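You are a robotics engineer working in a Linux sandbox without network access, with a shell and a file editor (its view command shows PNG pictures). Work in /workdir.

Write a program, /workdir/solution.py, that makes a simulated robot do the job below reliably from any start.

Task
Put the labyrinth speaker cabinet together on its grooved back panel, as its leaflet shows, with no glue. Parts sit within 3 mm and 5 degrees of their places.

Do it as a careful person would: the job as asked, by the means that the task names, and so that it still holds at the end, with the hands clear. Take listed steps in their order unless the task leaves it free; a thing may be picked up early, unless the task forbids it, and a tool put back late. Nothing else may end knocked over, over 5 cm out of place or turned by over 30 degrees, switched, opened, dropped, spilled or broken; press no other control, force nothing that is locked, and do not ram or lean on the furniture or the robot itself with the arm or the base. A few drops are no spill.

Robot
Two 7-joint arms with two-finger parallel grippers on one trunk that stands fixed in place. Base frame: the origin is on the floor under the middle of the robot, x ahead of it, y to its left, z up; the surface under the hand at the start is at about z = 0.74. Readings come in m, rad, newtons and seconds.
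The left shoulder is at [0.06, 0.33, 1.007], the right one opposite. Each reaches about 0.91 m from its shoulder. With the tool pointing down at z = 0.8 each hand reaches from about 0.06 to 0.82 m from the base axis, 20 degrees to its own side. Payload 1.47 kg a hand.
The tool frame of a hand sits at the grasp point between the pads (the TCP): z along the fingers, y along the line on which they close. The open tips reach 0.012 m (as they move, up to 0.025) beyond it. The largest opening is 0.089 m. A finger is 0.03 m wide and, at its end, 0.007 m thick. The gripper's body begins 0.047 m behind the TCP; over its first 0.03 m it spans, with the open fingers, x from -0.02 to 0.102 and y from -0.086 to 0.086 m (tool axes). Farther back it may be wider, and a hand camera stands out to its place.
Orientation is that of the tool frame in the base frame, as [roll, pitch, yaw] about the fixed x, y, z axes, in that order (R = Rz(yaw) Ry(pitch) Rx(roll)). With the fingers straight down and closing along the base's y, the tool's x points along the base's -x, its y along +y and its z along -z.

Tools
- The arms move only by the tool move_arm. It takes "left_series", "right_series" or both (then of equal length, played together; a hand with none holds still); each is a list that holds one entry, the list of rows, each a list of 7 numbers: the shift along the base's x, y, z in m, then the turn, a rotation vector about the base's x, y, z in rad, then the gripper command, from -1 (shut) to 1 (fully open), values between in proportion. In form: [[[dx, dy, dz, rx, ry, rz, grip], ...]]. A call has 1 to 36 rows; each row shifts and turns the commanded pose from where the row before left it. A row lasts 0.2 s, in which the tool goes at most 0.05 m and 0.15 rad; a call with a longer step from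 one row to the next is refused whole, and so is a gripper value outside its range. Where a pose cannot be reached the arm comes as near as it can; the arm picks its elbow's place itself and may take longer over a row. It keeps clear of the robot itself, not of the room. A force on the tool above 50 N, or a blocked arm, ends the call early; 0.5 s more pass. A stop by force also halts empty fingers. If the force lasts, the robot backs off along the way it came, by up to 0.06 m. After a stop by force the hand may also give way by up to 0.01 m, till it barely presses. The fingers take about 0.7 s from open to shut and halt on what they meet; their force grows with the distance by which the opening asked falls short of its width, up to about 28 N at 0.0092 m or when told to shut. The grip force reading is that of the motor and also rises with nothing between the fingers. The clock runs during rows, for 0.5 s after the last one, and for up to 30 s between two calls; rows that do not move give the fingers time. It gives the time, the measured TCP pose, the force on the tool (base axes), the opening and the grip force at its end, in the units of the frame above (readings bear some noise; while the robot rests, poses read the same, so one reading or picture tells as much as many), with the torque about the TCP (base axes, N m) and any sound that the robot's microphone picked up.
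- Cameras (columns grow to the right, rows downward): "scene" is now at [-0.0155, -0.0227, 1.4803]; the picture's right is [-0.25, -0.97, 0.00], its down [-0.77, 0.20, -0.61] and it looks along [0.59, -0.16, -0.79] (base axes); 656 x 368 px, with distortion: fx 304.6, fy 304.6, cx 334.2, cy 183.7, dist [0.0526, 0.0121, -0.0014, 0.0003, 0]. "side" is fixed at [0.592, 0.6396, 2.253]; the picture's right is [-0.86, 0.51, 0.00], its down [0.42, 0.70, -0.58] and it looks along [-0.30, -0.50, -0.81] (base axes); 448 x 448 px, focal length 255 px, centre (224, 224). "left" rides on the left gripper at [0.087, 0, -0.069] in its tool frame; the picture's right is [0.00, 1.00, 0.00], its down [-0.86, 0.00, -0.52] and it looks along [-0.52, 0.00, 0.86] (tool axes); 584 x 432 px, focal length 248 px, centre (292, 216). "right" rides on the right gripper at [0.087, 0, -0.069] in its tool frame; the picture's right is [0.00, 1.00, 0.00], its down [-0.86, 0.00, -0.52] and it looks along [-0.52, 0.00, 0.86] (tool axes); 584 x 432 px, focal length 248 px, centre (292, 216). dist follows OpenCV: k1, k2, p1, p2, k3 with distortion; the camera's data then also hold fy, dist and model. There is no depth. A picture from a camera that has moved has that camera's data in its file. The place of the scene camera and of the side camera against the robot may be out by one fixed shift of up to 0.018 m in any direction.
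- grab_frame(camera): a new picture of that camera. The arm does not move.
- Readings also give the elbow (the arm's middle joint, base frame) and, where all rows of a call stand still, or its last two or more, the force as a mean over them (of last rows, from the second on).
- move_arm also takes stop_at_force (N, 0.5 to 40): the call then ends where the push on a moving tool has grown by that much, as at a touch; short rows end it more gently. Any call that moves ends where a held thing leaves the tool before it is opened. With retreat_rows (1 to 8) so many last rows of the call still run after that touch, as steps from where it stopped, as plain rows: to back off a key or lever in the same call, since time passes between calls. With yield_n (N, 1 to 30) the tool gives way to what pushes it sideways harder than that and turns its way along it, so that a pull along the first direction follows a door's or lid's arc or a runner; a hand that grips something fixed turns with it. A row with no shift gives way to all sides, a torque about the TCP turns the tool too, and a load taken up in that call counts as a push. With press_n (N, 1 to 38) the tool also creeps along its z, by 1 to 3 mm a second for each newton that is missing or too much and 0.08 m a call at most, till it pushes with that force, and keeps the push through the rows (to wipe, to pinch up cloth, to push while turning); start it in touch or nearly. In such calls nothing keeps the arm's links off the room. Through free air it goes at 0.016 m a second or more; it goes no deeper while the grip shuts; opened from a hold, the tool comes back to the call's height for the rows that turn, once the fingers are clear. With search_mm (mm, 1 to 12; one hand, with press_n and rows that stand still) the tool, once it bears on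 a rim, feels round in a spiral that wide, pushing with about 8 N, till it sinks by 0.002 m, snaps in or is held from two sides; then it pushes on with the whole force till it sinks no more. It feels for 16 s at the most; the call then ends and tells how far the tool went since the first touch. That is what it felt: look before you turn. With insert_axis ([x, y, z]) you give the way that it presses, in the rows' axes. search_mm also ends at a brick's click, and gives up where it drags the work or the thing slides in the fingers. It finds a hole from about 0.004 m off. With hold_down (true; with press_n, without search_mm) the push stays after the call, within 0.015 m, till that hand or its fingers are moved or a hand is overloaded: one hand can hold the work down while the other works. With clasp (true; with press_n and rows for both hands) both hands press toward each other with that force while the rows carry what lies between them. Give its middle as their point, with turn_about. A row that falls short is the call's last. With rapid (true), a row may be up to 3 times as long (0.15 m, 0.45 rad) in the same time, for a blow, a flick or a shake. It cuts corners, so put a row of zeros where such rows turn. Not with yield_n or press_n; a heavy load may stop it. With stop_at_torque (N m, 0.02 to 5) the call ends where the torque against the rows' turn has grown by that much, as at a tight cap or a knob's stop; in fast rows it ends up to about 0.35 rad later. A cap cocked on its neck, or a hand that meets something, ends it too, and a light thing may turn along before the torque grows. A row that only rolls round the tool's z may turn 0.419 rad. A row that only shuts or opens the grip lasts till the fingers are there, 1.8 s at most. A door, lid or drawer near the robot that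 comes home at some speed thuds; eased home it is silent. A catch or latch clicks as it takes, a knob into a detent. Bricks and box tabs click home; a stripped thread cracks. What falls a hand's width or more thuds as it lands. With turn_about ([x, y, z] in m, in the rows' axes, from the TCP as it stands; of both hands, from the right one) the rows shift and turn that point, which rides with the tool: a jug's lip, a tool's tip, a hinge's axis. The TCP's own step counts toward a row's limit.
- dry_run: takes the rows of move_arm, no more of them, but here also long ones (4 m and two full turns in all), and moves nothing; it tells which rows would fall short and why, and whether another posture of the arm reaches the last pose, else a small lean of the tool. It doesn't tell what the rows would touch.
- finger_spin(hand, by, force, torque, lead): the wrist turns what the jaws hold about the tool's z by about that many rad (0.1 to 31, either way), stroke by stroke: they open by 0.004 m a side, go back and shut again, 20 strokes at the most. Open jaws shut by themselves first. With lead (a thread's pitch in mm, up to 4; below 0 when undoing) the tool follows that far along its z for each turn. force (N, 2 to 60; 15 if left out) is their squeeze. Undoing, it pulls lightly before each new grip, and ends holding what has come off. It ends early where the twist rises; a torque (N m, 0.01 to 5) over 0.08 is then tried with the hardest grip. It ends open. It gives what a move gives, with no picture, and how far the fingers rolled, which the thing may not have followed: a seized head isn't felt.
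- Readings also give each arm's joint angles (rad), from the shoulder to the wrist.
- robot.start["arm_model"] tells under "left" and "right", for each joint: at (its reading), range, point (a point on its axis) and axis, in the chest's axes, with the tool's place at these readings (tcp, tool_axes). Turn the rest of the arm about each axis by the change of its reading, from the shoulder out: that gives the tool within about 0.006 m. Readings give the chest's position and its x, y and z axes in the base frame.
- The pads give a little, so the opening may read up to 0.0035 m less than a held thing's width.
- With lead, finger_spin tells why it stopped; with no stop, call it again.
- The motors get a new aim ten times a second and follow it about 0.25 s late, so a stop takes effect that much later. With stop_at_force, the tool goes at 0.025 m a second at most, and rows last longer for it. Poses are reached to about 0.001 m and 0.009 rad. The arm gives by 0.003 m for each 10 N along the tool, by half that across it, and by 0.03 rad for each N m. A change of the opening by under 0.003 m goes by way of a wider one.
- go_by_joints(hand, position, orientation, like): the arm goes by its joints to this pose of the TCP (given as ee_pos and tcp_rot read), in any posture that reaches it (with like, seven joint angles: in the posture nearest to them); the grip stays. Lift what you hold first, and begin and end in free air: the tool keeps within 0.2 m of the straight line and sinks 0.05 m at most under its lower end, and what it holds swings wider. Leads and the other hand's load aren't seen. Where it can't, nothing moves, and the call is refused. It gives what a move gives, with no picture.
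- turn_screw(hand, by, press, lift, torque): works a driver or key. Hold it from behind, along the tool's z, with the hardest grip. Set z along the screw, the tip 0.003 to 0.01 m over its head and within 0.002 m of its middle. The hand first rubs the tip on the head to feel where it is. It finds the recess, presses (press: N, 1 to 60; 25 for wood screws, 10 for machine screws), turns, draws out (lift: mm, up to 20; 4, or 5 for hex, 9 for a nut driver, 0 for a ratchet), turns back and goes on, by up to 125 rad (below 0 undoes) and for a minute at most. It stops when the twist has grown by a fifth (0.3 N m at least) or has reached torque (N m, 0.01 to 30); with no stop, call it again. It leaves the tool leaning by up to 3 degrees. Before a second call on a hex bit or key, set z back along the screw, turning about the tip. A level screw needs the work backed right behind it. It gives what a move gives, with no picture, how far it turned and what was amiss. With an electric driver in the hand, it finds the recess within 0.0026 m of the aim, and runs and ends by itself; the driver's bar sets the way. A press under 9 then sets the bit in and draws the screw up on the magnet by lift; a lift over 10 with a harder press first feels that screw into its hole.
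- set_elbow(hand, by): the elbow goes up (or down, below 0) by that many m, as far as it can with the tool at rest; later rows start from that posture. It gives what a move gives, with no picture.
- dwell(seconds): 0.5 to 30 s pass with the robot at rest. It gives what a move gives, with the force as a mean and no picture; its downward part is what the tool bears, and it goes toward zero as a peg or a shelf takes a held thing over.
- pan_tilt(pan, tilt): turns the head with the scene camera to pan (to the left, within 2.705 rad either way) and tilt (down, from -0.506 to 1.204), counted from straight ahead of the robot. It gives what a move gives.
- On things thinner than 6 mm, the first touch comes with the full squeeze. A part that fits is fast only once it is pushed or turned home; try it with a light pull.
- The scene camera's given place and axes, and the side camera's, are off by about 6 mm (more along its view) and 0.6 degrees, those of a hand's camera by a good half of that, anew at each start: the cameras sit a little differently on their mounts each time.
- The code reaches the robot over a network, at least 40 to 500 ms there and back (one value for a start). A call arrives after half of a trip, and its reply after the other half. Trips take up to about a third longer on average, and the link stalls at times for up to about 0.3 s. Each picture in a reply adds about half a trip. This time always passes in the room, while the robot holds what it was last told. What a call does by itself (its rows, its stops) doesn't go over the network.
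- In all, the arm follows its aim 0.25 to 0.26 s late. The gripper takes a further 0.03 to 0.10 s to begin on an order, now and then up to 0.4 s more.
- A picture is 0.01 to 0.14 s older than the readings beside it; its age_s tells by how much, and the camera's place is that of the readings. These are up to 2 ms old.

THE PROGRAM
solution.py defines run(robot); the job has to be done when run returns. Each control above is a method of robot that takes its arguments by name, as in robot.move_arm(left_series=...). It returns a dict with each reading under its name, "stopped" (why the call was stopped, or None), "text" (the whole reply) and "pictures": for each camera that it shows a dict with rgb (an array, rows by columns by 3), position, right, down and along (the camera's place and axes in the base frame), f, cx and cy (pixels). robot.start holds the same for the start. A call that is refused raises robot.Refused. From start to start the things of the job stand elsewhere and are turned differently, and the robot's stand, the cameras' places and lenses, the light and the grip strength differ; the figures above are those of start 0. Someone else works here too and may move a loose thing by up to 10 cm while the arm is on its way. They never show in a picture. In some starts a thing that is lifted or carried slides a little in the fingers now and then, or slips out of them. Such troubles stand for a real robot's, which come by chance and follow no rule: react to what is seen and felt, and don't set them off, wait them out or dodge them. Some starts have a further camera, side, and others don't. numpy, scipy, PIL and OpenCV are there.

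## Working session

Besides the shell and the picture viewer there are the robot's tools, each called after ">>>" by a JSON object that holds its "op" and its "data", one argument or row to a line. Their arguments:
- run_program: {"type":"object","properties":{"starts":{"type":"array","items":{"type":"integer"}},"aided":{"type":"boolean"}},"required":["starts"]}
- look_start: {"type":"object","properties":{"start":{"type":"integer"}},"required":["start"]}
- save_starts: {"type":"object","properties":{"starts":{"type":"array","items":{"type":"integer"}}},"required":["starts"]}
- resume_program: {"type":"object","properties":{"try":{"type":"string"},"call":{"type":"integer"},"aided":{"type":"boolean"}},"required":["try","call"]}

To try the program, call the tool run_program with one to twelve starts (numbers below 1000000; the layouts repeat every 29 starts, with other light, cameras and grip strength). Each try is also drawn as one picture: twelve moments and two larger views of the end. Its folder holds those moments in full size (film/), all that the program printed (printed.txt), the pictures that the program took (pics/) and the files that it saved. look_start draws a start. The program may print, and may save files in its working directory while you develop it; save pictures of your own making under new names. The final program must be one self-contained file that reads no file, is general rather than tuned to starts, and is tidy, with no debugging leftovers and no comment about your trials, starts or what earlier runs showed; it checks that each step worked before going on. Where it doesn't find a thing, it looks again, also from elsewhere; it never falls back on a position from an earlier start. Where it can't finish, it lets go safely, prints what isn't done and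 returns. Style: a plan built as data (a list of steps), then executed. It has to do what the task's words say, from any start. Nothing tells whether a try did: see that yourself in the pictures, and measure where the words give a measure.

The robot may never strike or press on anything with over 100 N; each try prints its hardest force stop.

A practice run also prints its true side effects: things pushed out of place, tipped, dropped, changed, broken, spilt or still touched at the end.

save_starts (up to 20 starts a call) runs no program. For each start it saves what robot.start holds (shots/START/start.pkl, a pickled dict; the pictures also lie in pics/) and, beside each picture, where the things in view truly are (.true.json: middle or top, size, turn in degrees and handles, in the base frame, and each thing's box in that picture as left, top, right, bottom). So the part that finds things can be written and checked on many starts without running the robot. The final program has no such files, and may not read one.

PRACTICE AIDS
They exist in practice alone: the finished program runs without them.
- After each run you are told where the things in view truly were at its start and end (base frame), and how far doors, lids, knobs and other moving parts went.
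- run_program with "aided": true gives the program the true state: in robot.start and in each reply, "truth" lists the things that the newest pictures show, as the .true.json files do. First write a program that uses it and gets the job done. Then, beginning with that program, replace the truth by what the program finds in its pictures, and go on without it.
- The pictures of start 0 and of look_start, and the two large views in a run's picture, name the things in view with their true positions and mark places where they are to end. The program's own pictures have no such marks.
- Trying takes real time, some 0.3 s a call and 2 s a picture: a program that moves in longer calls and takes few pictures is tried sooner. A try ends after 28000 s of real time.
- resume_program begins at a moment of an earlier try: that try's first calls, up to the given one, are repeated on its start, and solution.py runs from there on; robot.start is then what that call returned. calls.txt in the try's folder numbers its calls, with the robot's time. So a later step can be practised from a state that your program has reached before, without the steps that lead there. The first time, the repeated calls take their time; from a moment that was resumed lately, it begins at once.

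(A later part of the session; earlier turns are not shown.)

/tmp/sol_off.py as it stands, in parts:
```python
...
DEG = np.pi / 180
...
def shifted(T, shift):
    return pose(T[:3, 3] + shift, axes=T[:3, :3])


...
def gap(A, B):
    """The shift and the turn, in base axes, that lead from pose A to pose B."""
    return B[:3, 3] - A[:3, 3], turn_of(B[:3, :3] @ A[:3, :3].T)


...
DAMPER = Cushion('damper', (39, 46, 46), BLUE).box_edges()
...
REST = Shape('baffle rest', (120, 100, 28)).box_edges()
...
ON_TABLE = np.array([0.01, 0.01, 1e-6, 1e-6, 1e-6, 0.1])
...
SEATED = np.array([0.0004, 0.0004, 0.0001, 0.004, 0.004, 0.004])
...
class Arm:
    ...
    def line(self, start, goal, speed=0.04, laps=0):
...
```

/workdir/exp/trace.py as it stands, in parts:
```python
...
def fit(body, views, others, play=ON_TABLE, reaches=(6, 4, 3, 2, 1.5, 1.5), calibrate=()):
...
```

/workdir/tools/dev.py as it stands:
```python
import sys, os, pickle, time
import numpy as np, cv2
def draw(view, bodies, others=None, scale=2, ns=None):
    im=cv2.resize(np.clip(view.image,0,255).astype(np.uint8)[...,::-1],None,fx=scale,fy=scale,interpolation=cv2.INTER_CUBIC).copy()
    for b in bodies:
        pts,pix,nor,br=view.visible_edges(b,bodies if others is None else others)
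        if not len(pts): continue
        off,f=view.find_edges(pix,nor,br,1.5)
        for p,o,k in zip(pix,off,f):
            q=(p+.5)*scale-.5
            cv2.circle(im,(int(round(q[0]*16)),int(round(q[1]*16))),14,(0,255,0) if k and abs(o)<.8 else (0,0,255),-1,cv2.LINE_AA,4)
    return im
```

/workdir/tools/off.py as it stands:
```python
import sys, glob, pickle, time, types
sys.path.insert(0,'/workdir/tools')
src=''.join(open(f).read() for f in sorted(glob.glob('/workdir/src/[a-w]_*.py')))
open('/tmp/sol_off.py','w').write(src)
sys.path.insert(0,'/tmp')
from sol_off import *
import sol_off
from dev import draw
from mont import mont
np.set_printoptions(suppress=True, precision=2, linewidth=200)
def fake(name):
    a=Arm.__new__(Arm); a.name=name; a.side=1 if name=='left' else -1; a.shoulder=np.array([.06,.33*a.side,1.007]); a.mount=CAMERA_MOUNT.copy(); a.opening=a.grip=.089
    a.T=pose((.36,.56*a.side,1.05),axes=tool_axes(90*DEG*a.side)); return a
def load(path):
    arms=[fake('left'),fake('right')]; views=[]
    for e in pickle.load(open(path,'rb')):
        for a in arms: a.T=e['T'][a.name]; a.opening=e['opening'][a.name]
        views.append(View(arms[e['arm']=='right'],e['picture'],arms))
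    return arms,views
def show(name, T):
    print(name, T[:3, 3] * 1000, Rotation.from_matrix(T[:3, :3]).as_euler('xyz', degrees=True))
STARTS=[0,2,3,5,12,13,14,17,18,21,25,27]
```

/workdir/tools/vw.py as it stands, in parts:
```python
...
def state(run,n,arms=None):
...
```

```bash
cd /workdir; python3 -c "
import cv2
a=cv2.imread('start0/pics/000_scene.png'); print(a.shape)
cv2.imwrite('view/z.png',cv2.resize(a,None,fx=2,fy=2,interpolation=cv2.INTER_CUBIC))
"; cat start0/pics/000_scene.json | head -c 1500
```

```text
(368, 656, 3)
{"position": [-0.0155, -0.0227, 1.4803], "right": [-0.2537, -0.9673, 0.0], "down": [-0.765, 0.2006, -0.6119], "along": [0.5919, -0.1552, -0.7909], "f": 304.6, "cx": 334.2, "cy": 183.7, "fy": 304.6, "dist": [0.0526, 0.0121, -0.0014, 0.0003, 0], "model": "radial", "age_s": 0.042}
```

View /workdir/view/z.png

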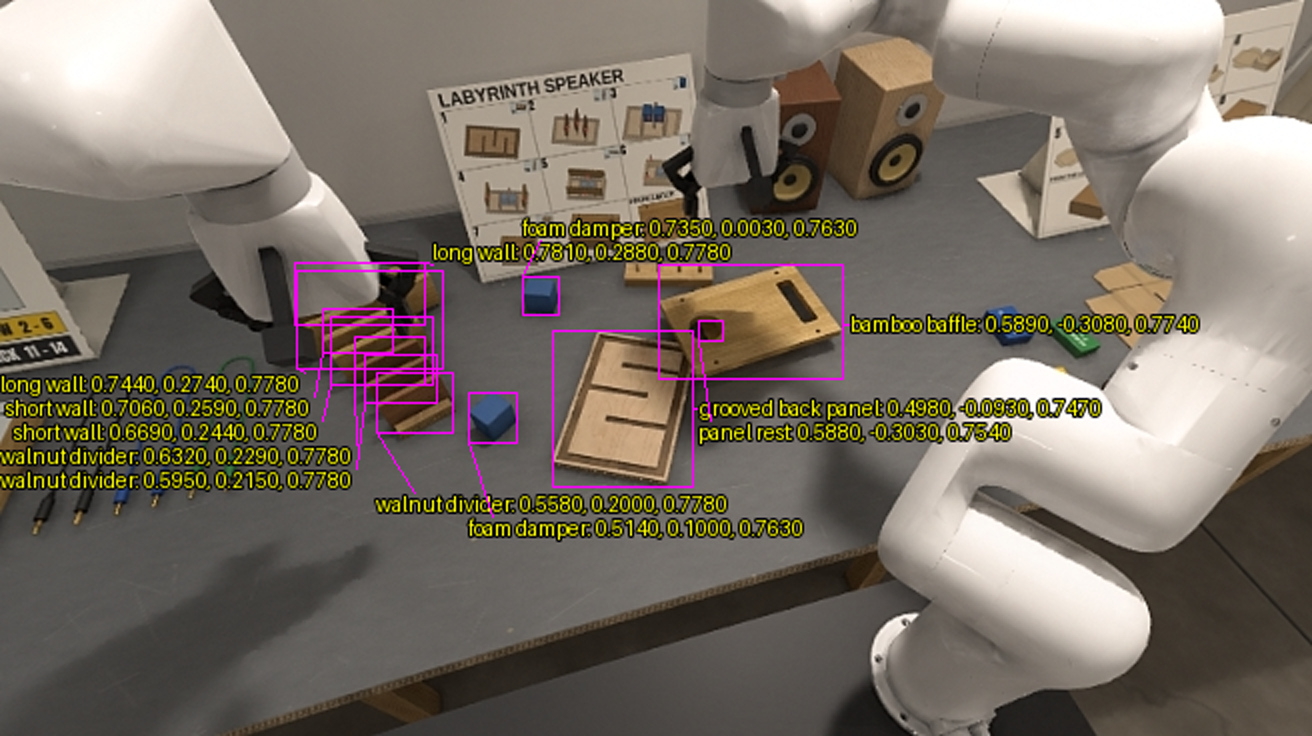

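```bash
cd /workdir; ls runs/005_start0/pics | head -60; ls view | head -50; cat runs/005_start0/pics/012_right.json; sed -n 1,80p runs/005_start0/solution.py | head -100
```

```text
000_left.json
000_left.png
000_right.json
000_right.png
000_scene.json
000_scene.png
000_side.json
000_side.png
005_right.json
005_right.png
007_right.json
007_right.png
009_right.json
009_right.png
012_right.json
012_right.png
014_right.json
014_right.png
016_right.json
016_right.png
020_right.json
020_right.png
022_right.json
022_right.png
025_right.json
025_right.png
027_right.json
027_right.png
031_left.json
031_left.png
033_left.json
033_left.png
035_left.json
035_left.png
038_left.json
038_left.png
a.png
b.png
m0.png
m1.png
scenes0.png
scenes1.png
scenes2.png
scenes3.png
scenes4.png
z.png
{"position": [0.7361, -0.2719, 0.8788], "right": [-0.0013, 1.0, 0.0007], "down": [-0.0221, -0.0007, 0.9997], "along": [0.9997, 0.0013, 0.0221], "f": 247.7, "cx": 292.0, "cy": 216.0, "age_s": 0.036}import numpy as np, time, os, pickle
from scipy.spatial.transform import Rotation as Rot

def run(robot):
    st = robot.start
    pose = {h: (np.array(st[h+'_ee_pos']), Rot.from_euler('xyz', st[h+'_tcp_rot'])) for h in ('left','right')}
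    grips={'left':1,'right':1}
    def go(h, p, R, grip=1):
        p0, R0 = pose[h]
        d = np.array(p)-p0; w = (R*R0.inv()).as_rotvec()
        n = int(max(1, np.ceil(np.linalg.norm(d)/0.04), np.ceil(np.linalg.norm(w)/0.14)))
        r = robot.move_arm(**{h+'_series': [[list(d/n)+list(w/n)+[grip]]*n]})
        print(h, np.round(p,4), r[h+'_ee_pos'], r[h+'_tcp_rot'], r[h+'_joint angles'], r['stopped'])
        pose[h] = (np.array(p), R)
    D = Rot.from_euler('xyz', [np.pi,0,np.pi])
    def tilt(a, yaw=0): return Rot.from_euler('z', yaw, degrees=True)*Rot.from_euler('y', -a, degrees=True)*D
    go('left', [0.43,0.45,1.06], D)
    go('right', [0.7,-0.09,1.02], tilt(60))
    n=np.array([-.866,0,.5]); up=np.array([.5,0,.866])
    for c in ([.934,.017,.935],[.934,-.118,.935],[.934,-.253,.935],[.89,-.253,.86],[.89,-.118,.86],[.89,.017,.86]):
        go('right', np.array(c)+0.04*up+0.035*n, tilt(60))
        robot.grab_frame(camera='right')
    go('right', [0.7,-0.1,1.02], tilt(60))
    # panel
    go('right', [0.55,-0.093,0.9], tilt(-20))
    robot.grab_frame(camera='right')
    go('right', [0.5,-0.093,0.83], tilt(0))
    robot.grab_frame(camera='right')
    go('right', [0.62,-0.3,0.9], tilt(-20))
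    robot.grab_frame(camera='right')
    go('right', [0.62,-0.3,0.85], tilt(0))
    robot.grab_frame(camera='right')
    go('right', [0.5,-0.4,1.0], tilt(0))
    go('left', [0.65,0.24,0.95], tilt(-10))
    robot.grab_frame(camera='left')
    go('left', [0.78,0.27,0.88], tilt(0))
    robot.grab_frame(camera='left')
    go('left', [0.6,0.2,0.86], tilt(0))
    robot.grab_frame(camera='left')
    go('left', [0.65,0.2,0.9], tilt(0,90))
    robot.grab_frame(camera='left')
```

```bash
cd /workdir; cat > exp/leaf.py <<'E'
import json, cv2, numpy as np
# rectify the leaflet onto its plane
P0=np.array([0.913,-0.111,0.873]); n=np.array([-.866,0,.5]); up=np.array([.5,0,.866]); right=np.array([0,-1,0.])
S=4000  # px per m
us=np.arange(-0.215,0.215,1/S); vs=np.arange(0.16,-0.16,-1/S)
U,V=np.meshgrid(us,vs); X=P0+U[...,None]*right+V[...,None]*up
acc=np.zeros(U.shape+(3,),np.uint8); best=np.full(U.shape,1e9)
for k in (5,7,9,12,14,16):
    d=json.load(open(f'runs/005_start0/pics/{k:03d}_right.json')); im=cv2.imread(f'runs/005_start0/pics/{k:03d}_right.png')
    q=(X-d['position'])@np.array([d['right'],d['down'],d['along']]).T
    px=q[...,:2]/q[...,2:]*d['f']+[d['cx']-.5,d['cy']-.5]
    w=cv2.remap(im,px[...,0].astype(np.float32),px[...,1].astype(np.float32),cv2.INTER_CUBIC)
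    cv2.imwrite(f'view/leaf{k}.png',w)
    cost=np.hypot(px[...,0]-292,px[...,1]-150)+1e4*((px[...,1]>260)|(px[...,1]<0))
    m=cost<best; acc[m]=w[m]; best[m]=cost[m]
cv2.imwrite('view/z.png',acc)
E
python3 exp/leaf.py
```

```text
(no output)
```

View /workdir/view/z.png

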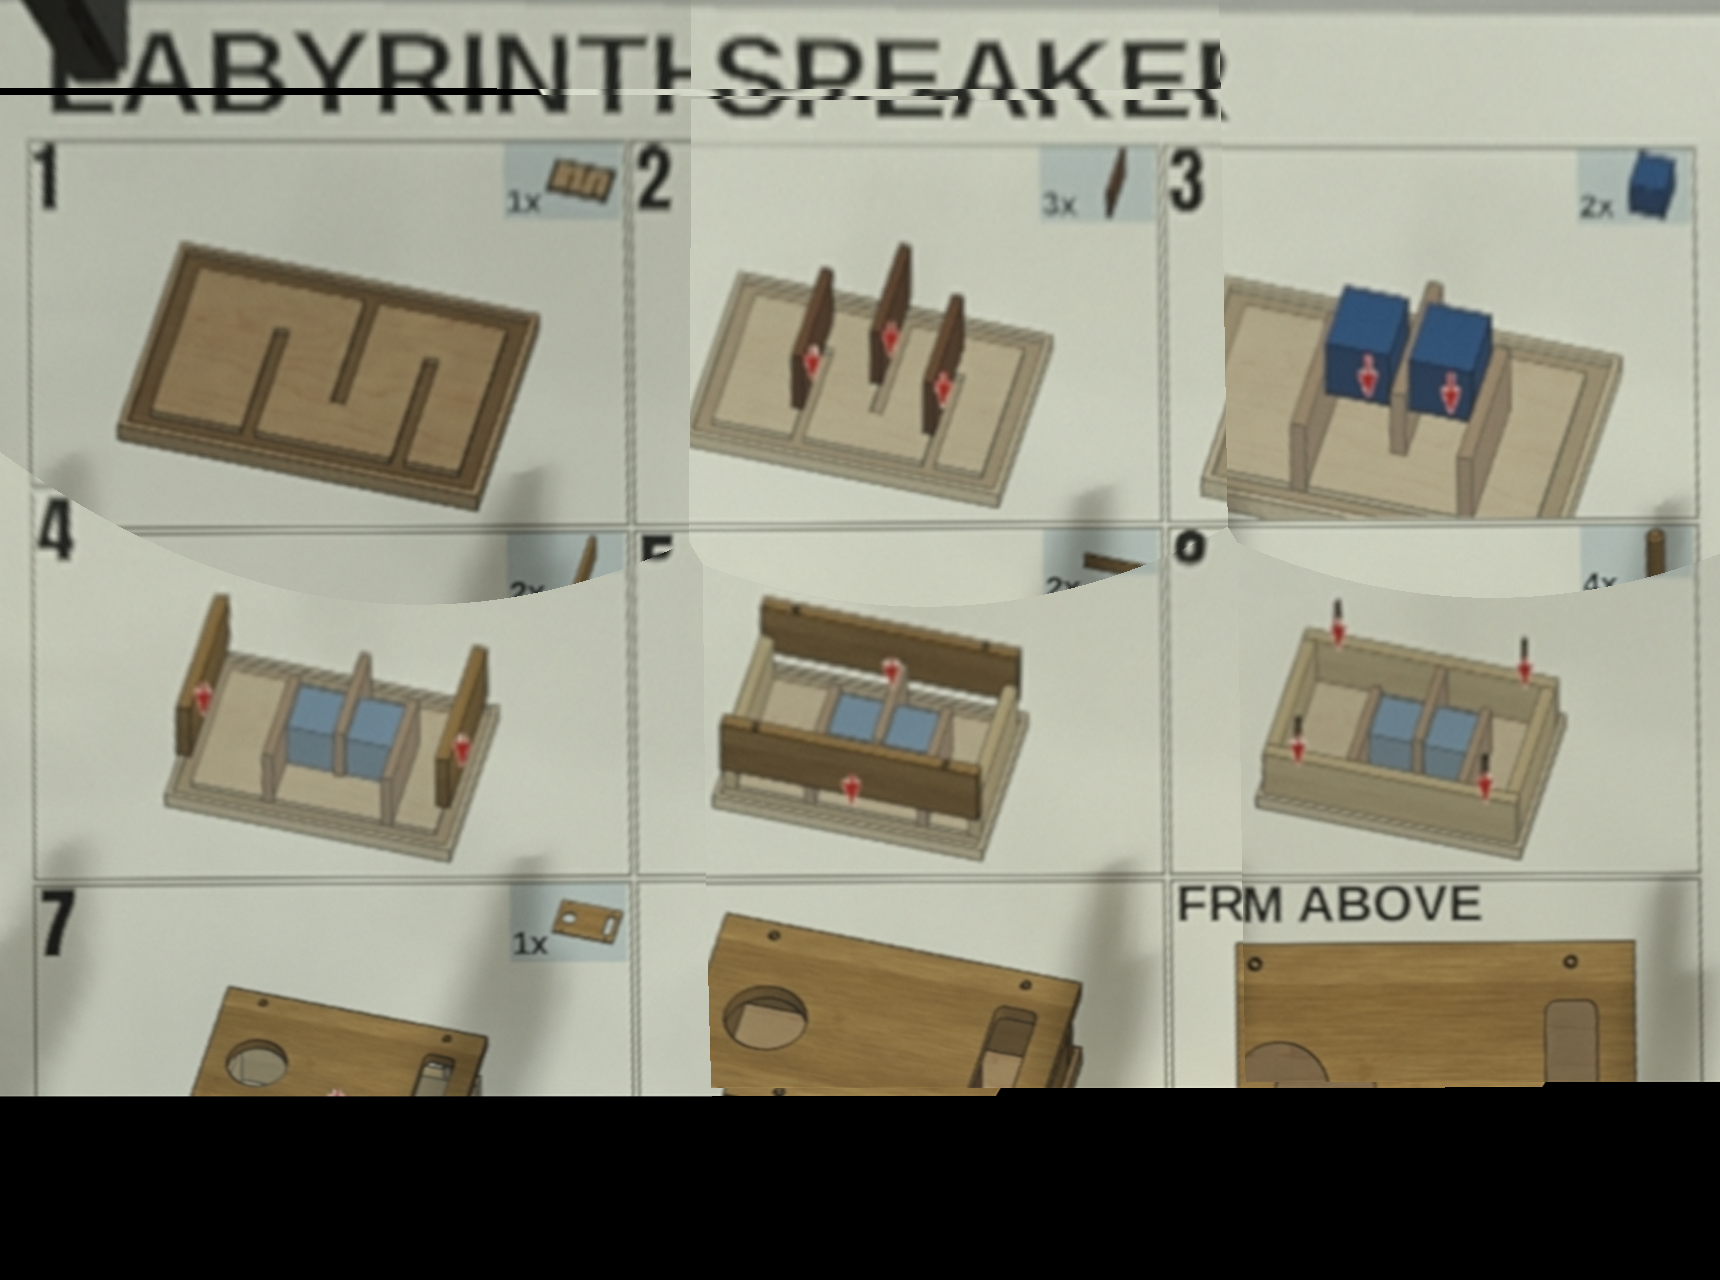

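```bash
cd /workdir; python3 -c "
import cv2
a=cv2.imread('view/leaf16.png')[580:880,140:520]
a=cv2.resize(a,None,fx=4,fy=4,interpolation=cv2.INTER_CUBIC)
import numpy as np
a=np.clip((a.astype(float)-40)*1.5,0,255).astype('uint8')
for x in range(0,a.shape[1],100): cv2.putText(a,str(x),(x,12),0,.4,(0,0,255)); cv2.line(a,(x,14),(x,24),(0,0,255))
for y in range(0,a.shape[0],100): cv2.putText(a,str(y),(0,y),0,.4,(0,0,255)); cv2.line(a,(24,y),(34,y),(0,0,255))
cv2.imwrite('view/z.png',a)
"
```

```text
(no output)
```

View /workdir/view/z.png

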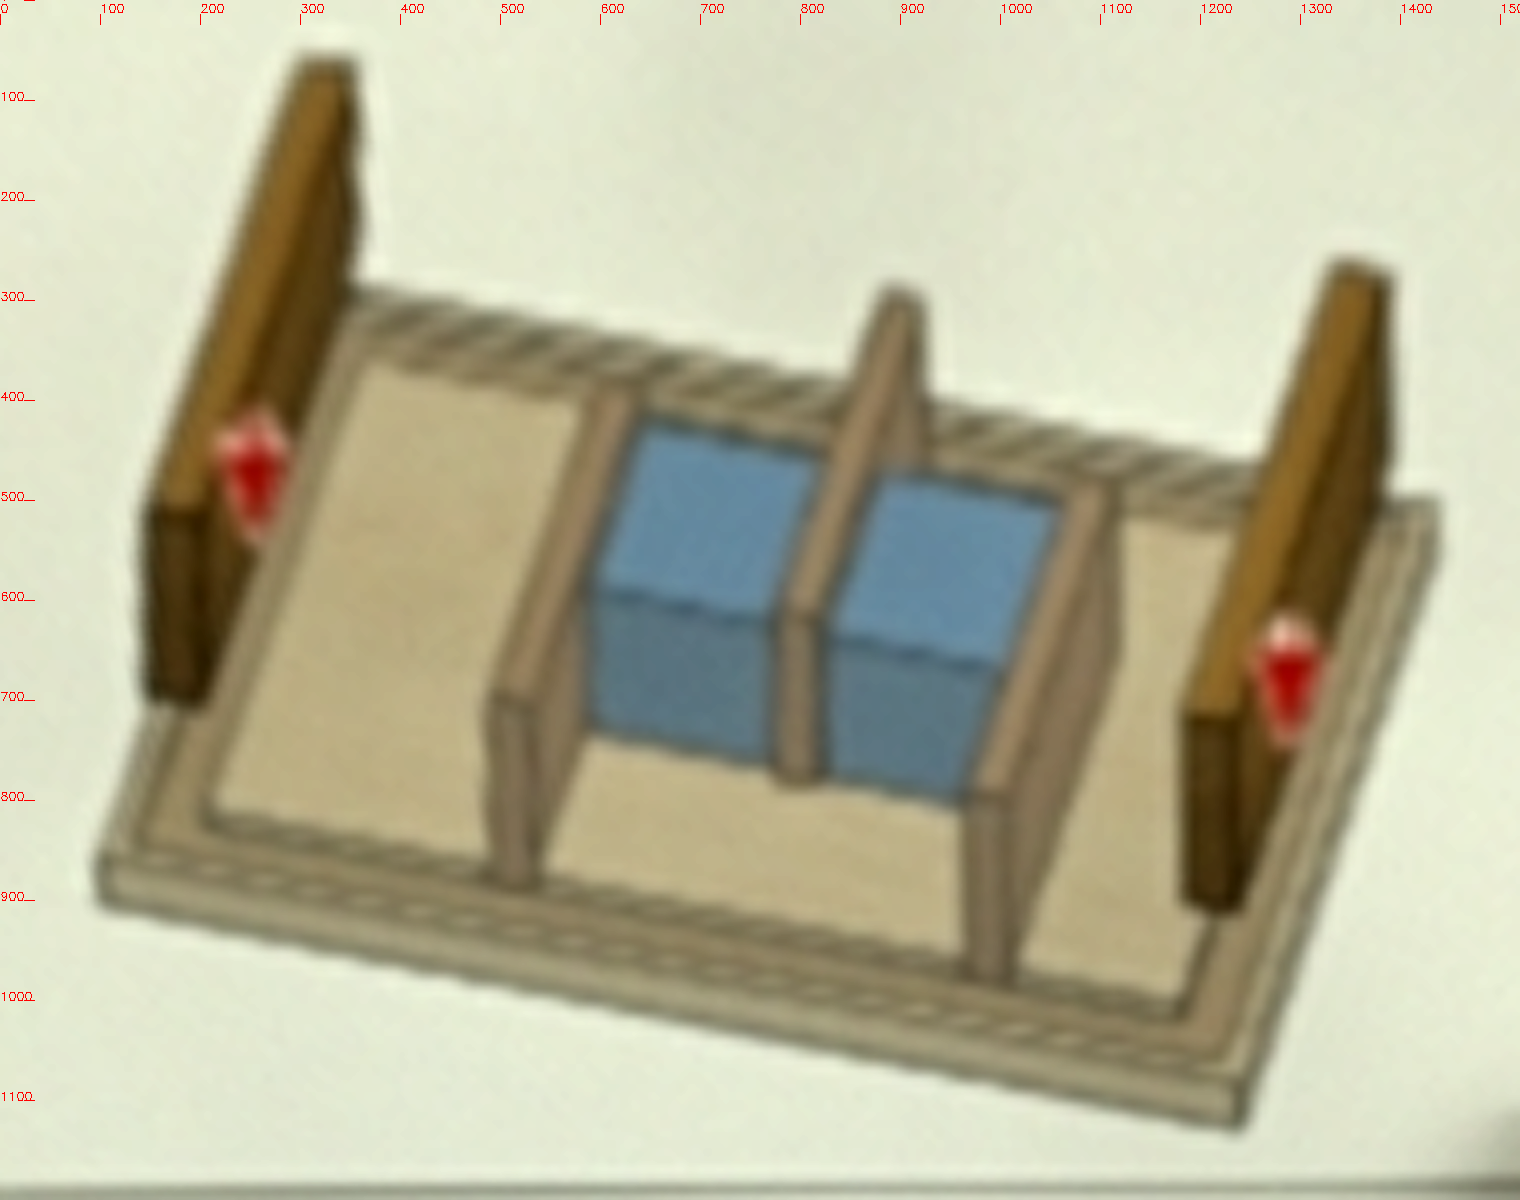

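```bash
cd /workdir; cat > exp/aud.py <<'E'
import sys; sys.path.insert(0,'/workdir/tools')
from vw import *
run=sys.argv[1]; ns=list(map(int,sys.argv[2:]))
v,B,arms=state(run,ns[0]); views=[v]+[state(run,n,arms)[0] for n in ns[1:]]
for b in B:
    if b.shape is REST or isinstance(b.carrier,Arm): continue
    T=b.T; play=ON_TABLE if b.carrier is None else SEATED*(4,4,2,2,2,8) if b.shape is DAMPER else SEATED
    r=fit(b,views,B,play,(3,2,1.5)); s,t=gap(T,b.T)
    print(b.shape.name, r.count, round(r.support,2), s*1e3, t/DEG, b.T[:3,3]*1e3)
    if b.carrier is not None:
        out=[]
        for d in ((.02,0,0),(0,.02,0),(0,0,.014)):
            b.T=shifted(T,np.array(d)); r=fit(b,views,B,play,(3,2,1.5)); out.append(f'{r.support:.2f}/{r.count}')
        print('      displaced', out); b.T=T
E
python3 exp/aud.py 020_start0 1 2 3; python3 tools/vw.py 020_start0 1 2 3 12
```

```text
back panel 3666 0.8 [ 0.03  0.04 -0.  ] [-0.    0.   -0.06] [493.95 -90.96 747.5 ]
baffle 761 0.99 [-0.66  0.67  0.  ] [-0.   -0.    0.17] [ 560.27 -336.85  774.  ]
rack 418 0.75 [-0.66 -0.01 -0.  ] [ 0.   -0.    0.59] [668.65 243.86 750.  ]
divider 239 0.95 [ 0.09 -0.29  0.01] [ 0.03  0.05 -0.05] [-37.91 -19.09  31.51]
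      displaced ['0.26/271', '0.54/270', '0.31/296']
divider 282 0.86 [ 0.04 -0.12  0.  ] [-0.03 -0.01  0.11] [12.04 18.68 31.5 ]
      displaced ['0.14/222', '0.61/264', '0.62/319']
divider 293 0.72 [-0.19  0.19 -0.  ] [-0.05 -0.06  0.08] [ 61.81 -18.61  31.5 ]
      displaced ['0.24/306', '0.40/306', '0.44/338']
short wall 357 0.82 [ 0.19 -0.57  0.  ] [0.12 0.12 0.03] [-108.81   -0.57   31.5 ]
      displaced ['0.56/378', '0.67/371', '0.17/509']
short wall 342 0.87 [ 0.05 -0.52  0.  ] [ 0.05 -0.06  0.13] [109.05  -0.52  31.5 ]
      displaced ['0.18/468', '0.68/371', '0.32/509']
long wall 496 0.98 [-0.12 -0.05  0.01] [-0.05  0.01  0.01] [ -0.12 -69.05  31.51]
      displaced ['0.65/671', '0.28/594', '0.28/790']
long wall 537 0.95 [-0.33 -0.02 -0.03] [-0.01  0.05  0.03] [-0.33 68.98 31.47]
      displaced ['0.62/683', '0.17/801', '0.26/778']
dowel block 347 0.99 [ 0.23 -0.25  0.  ] [-0.   -0.    0.19] [ 740.3  -218.67  750.  ]
dowel 87 0.72 [-0.25  0.3  -0.01] [-0.02 -0.01  0.  ] [-85.24 -68.86  60.49]
      displaced ['0.05/87', '0.18/174', '0.48/147']
dowel 87 0.71 [-0.15  0.15 -0.01] [-0.01 -0.   -0.  ] [ 84.94 -68.93  60.49]
      displaced ['0.20/87', '0.33/174', '0.56/147']
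dowel 87 0.49 [ 0.31 -0.18 -0.  ] [ 0.01  0.01 -0.  ] [85.34 69.2  60.5 ]
      displaced ['0.15/87', '0.13/174', '0.45/147']
dowel 87 0.77 [-0.11  0.07 -0.  ] [ 0.   -0.01 -0.  ] [-85.17  68.84  60.5 ]
      displaced ['0.18/87', '0.15/174', '0.65/147']
damper 154 0.94 [ 0.5   0.58 -0.04] [-0.12  0.1   0.03] [-12.5    0.58  30.46]
      displaced ['0.49/112', '0.20/158', '0.64/163']
damper 110 0.88 [ 1.61 -0.85 -0.02] [0.02 0.08 0.21] [38.61 -0.85 30.48]
      displaced ['0.37/196', '0.32/179', '0.46/192']
```

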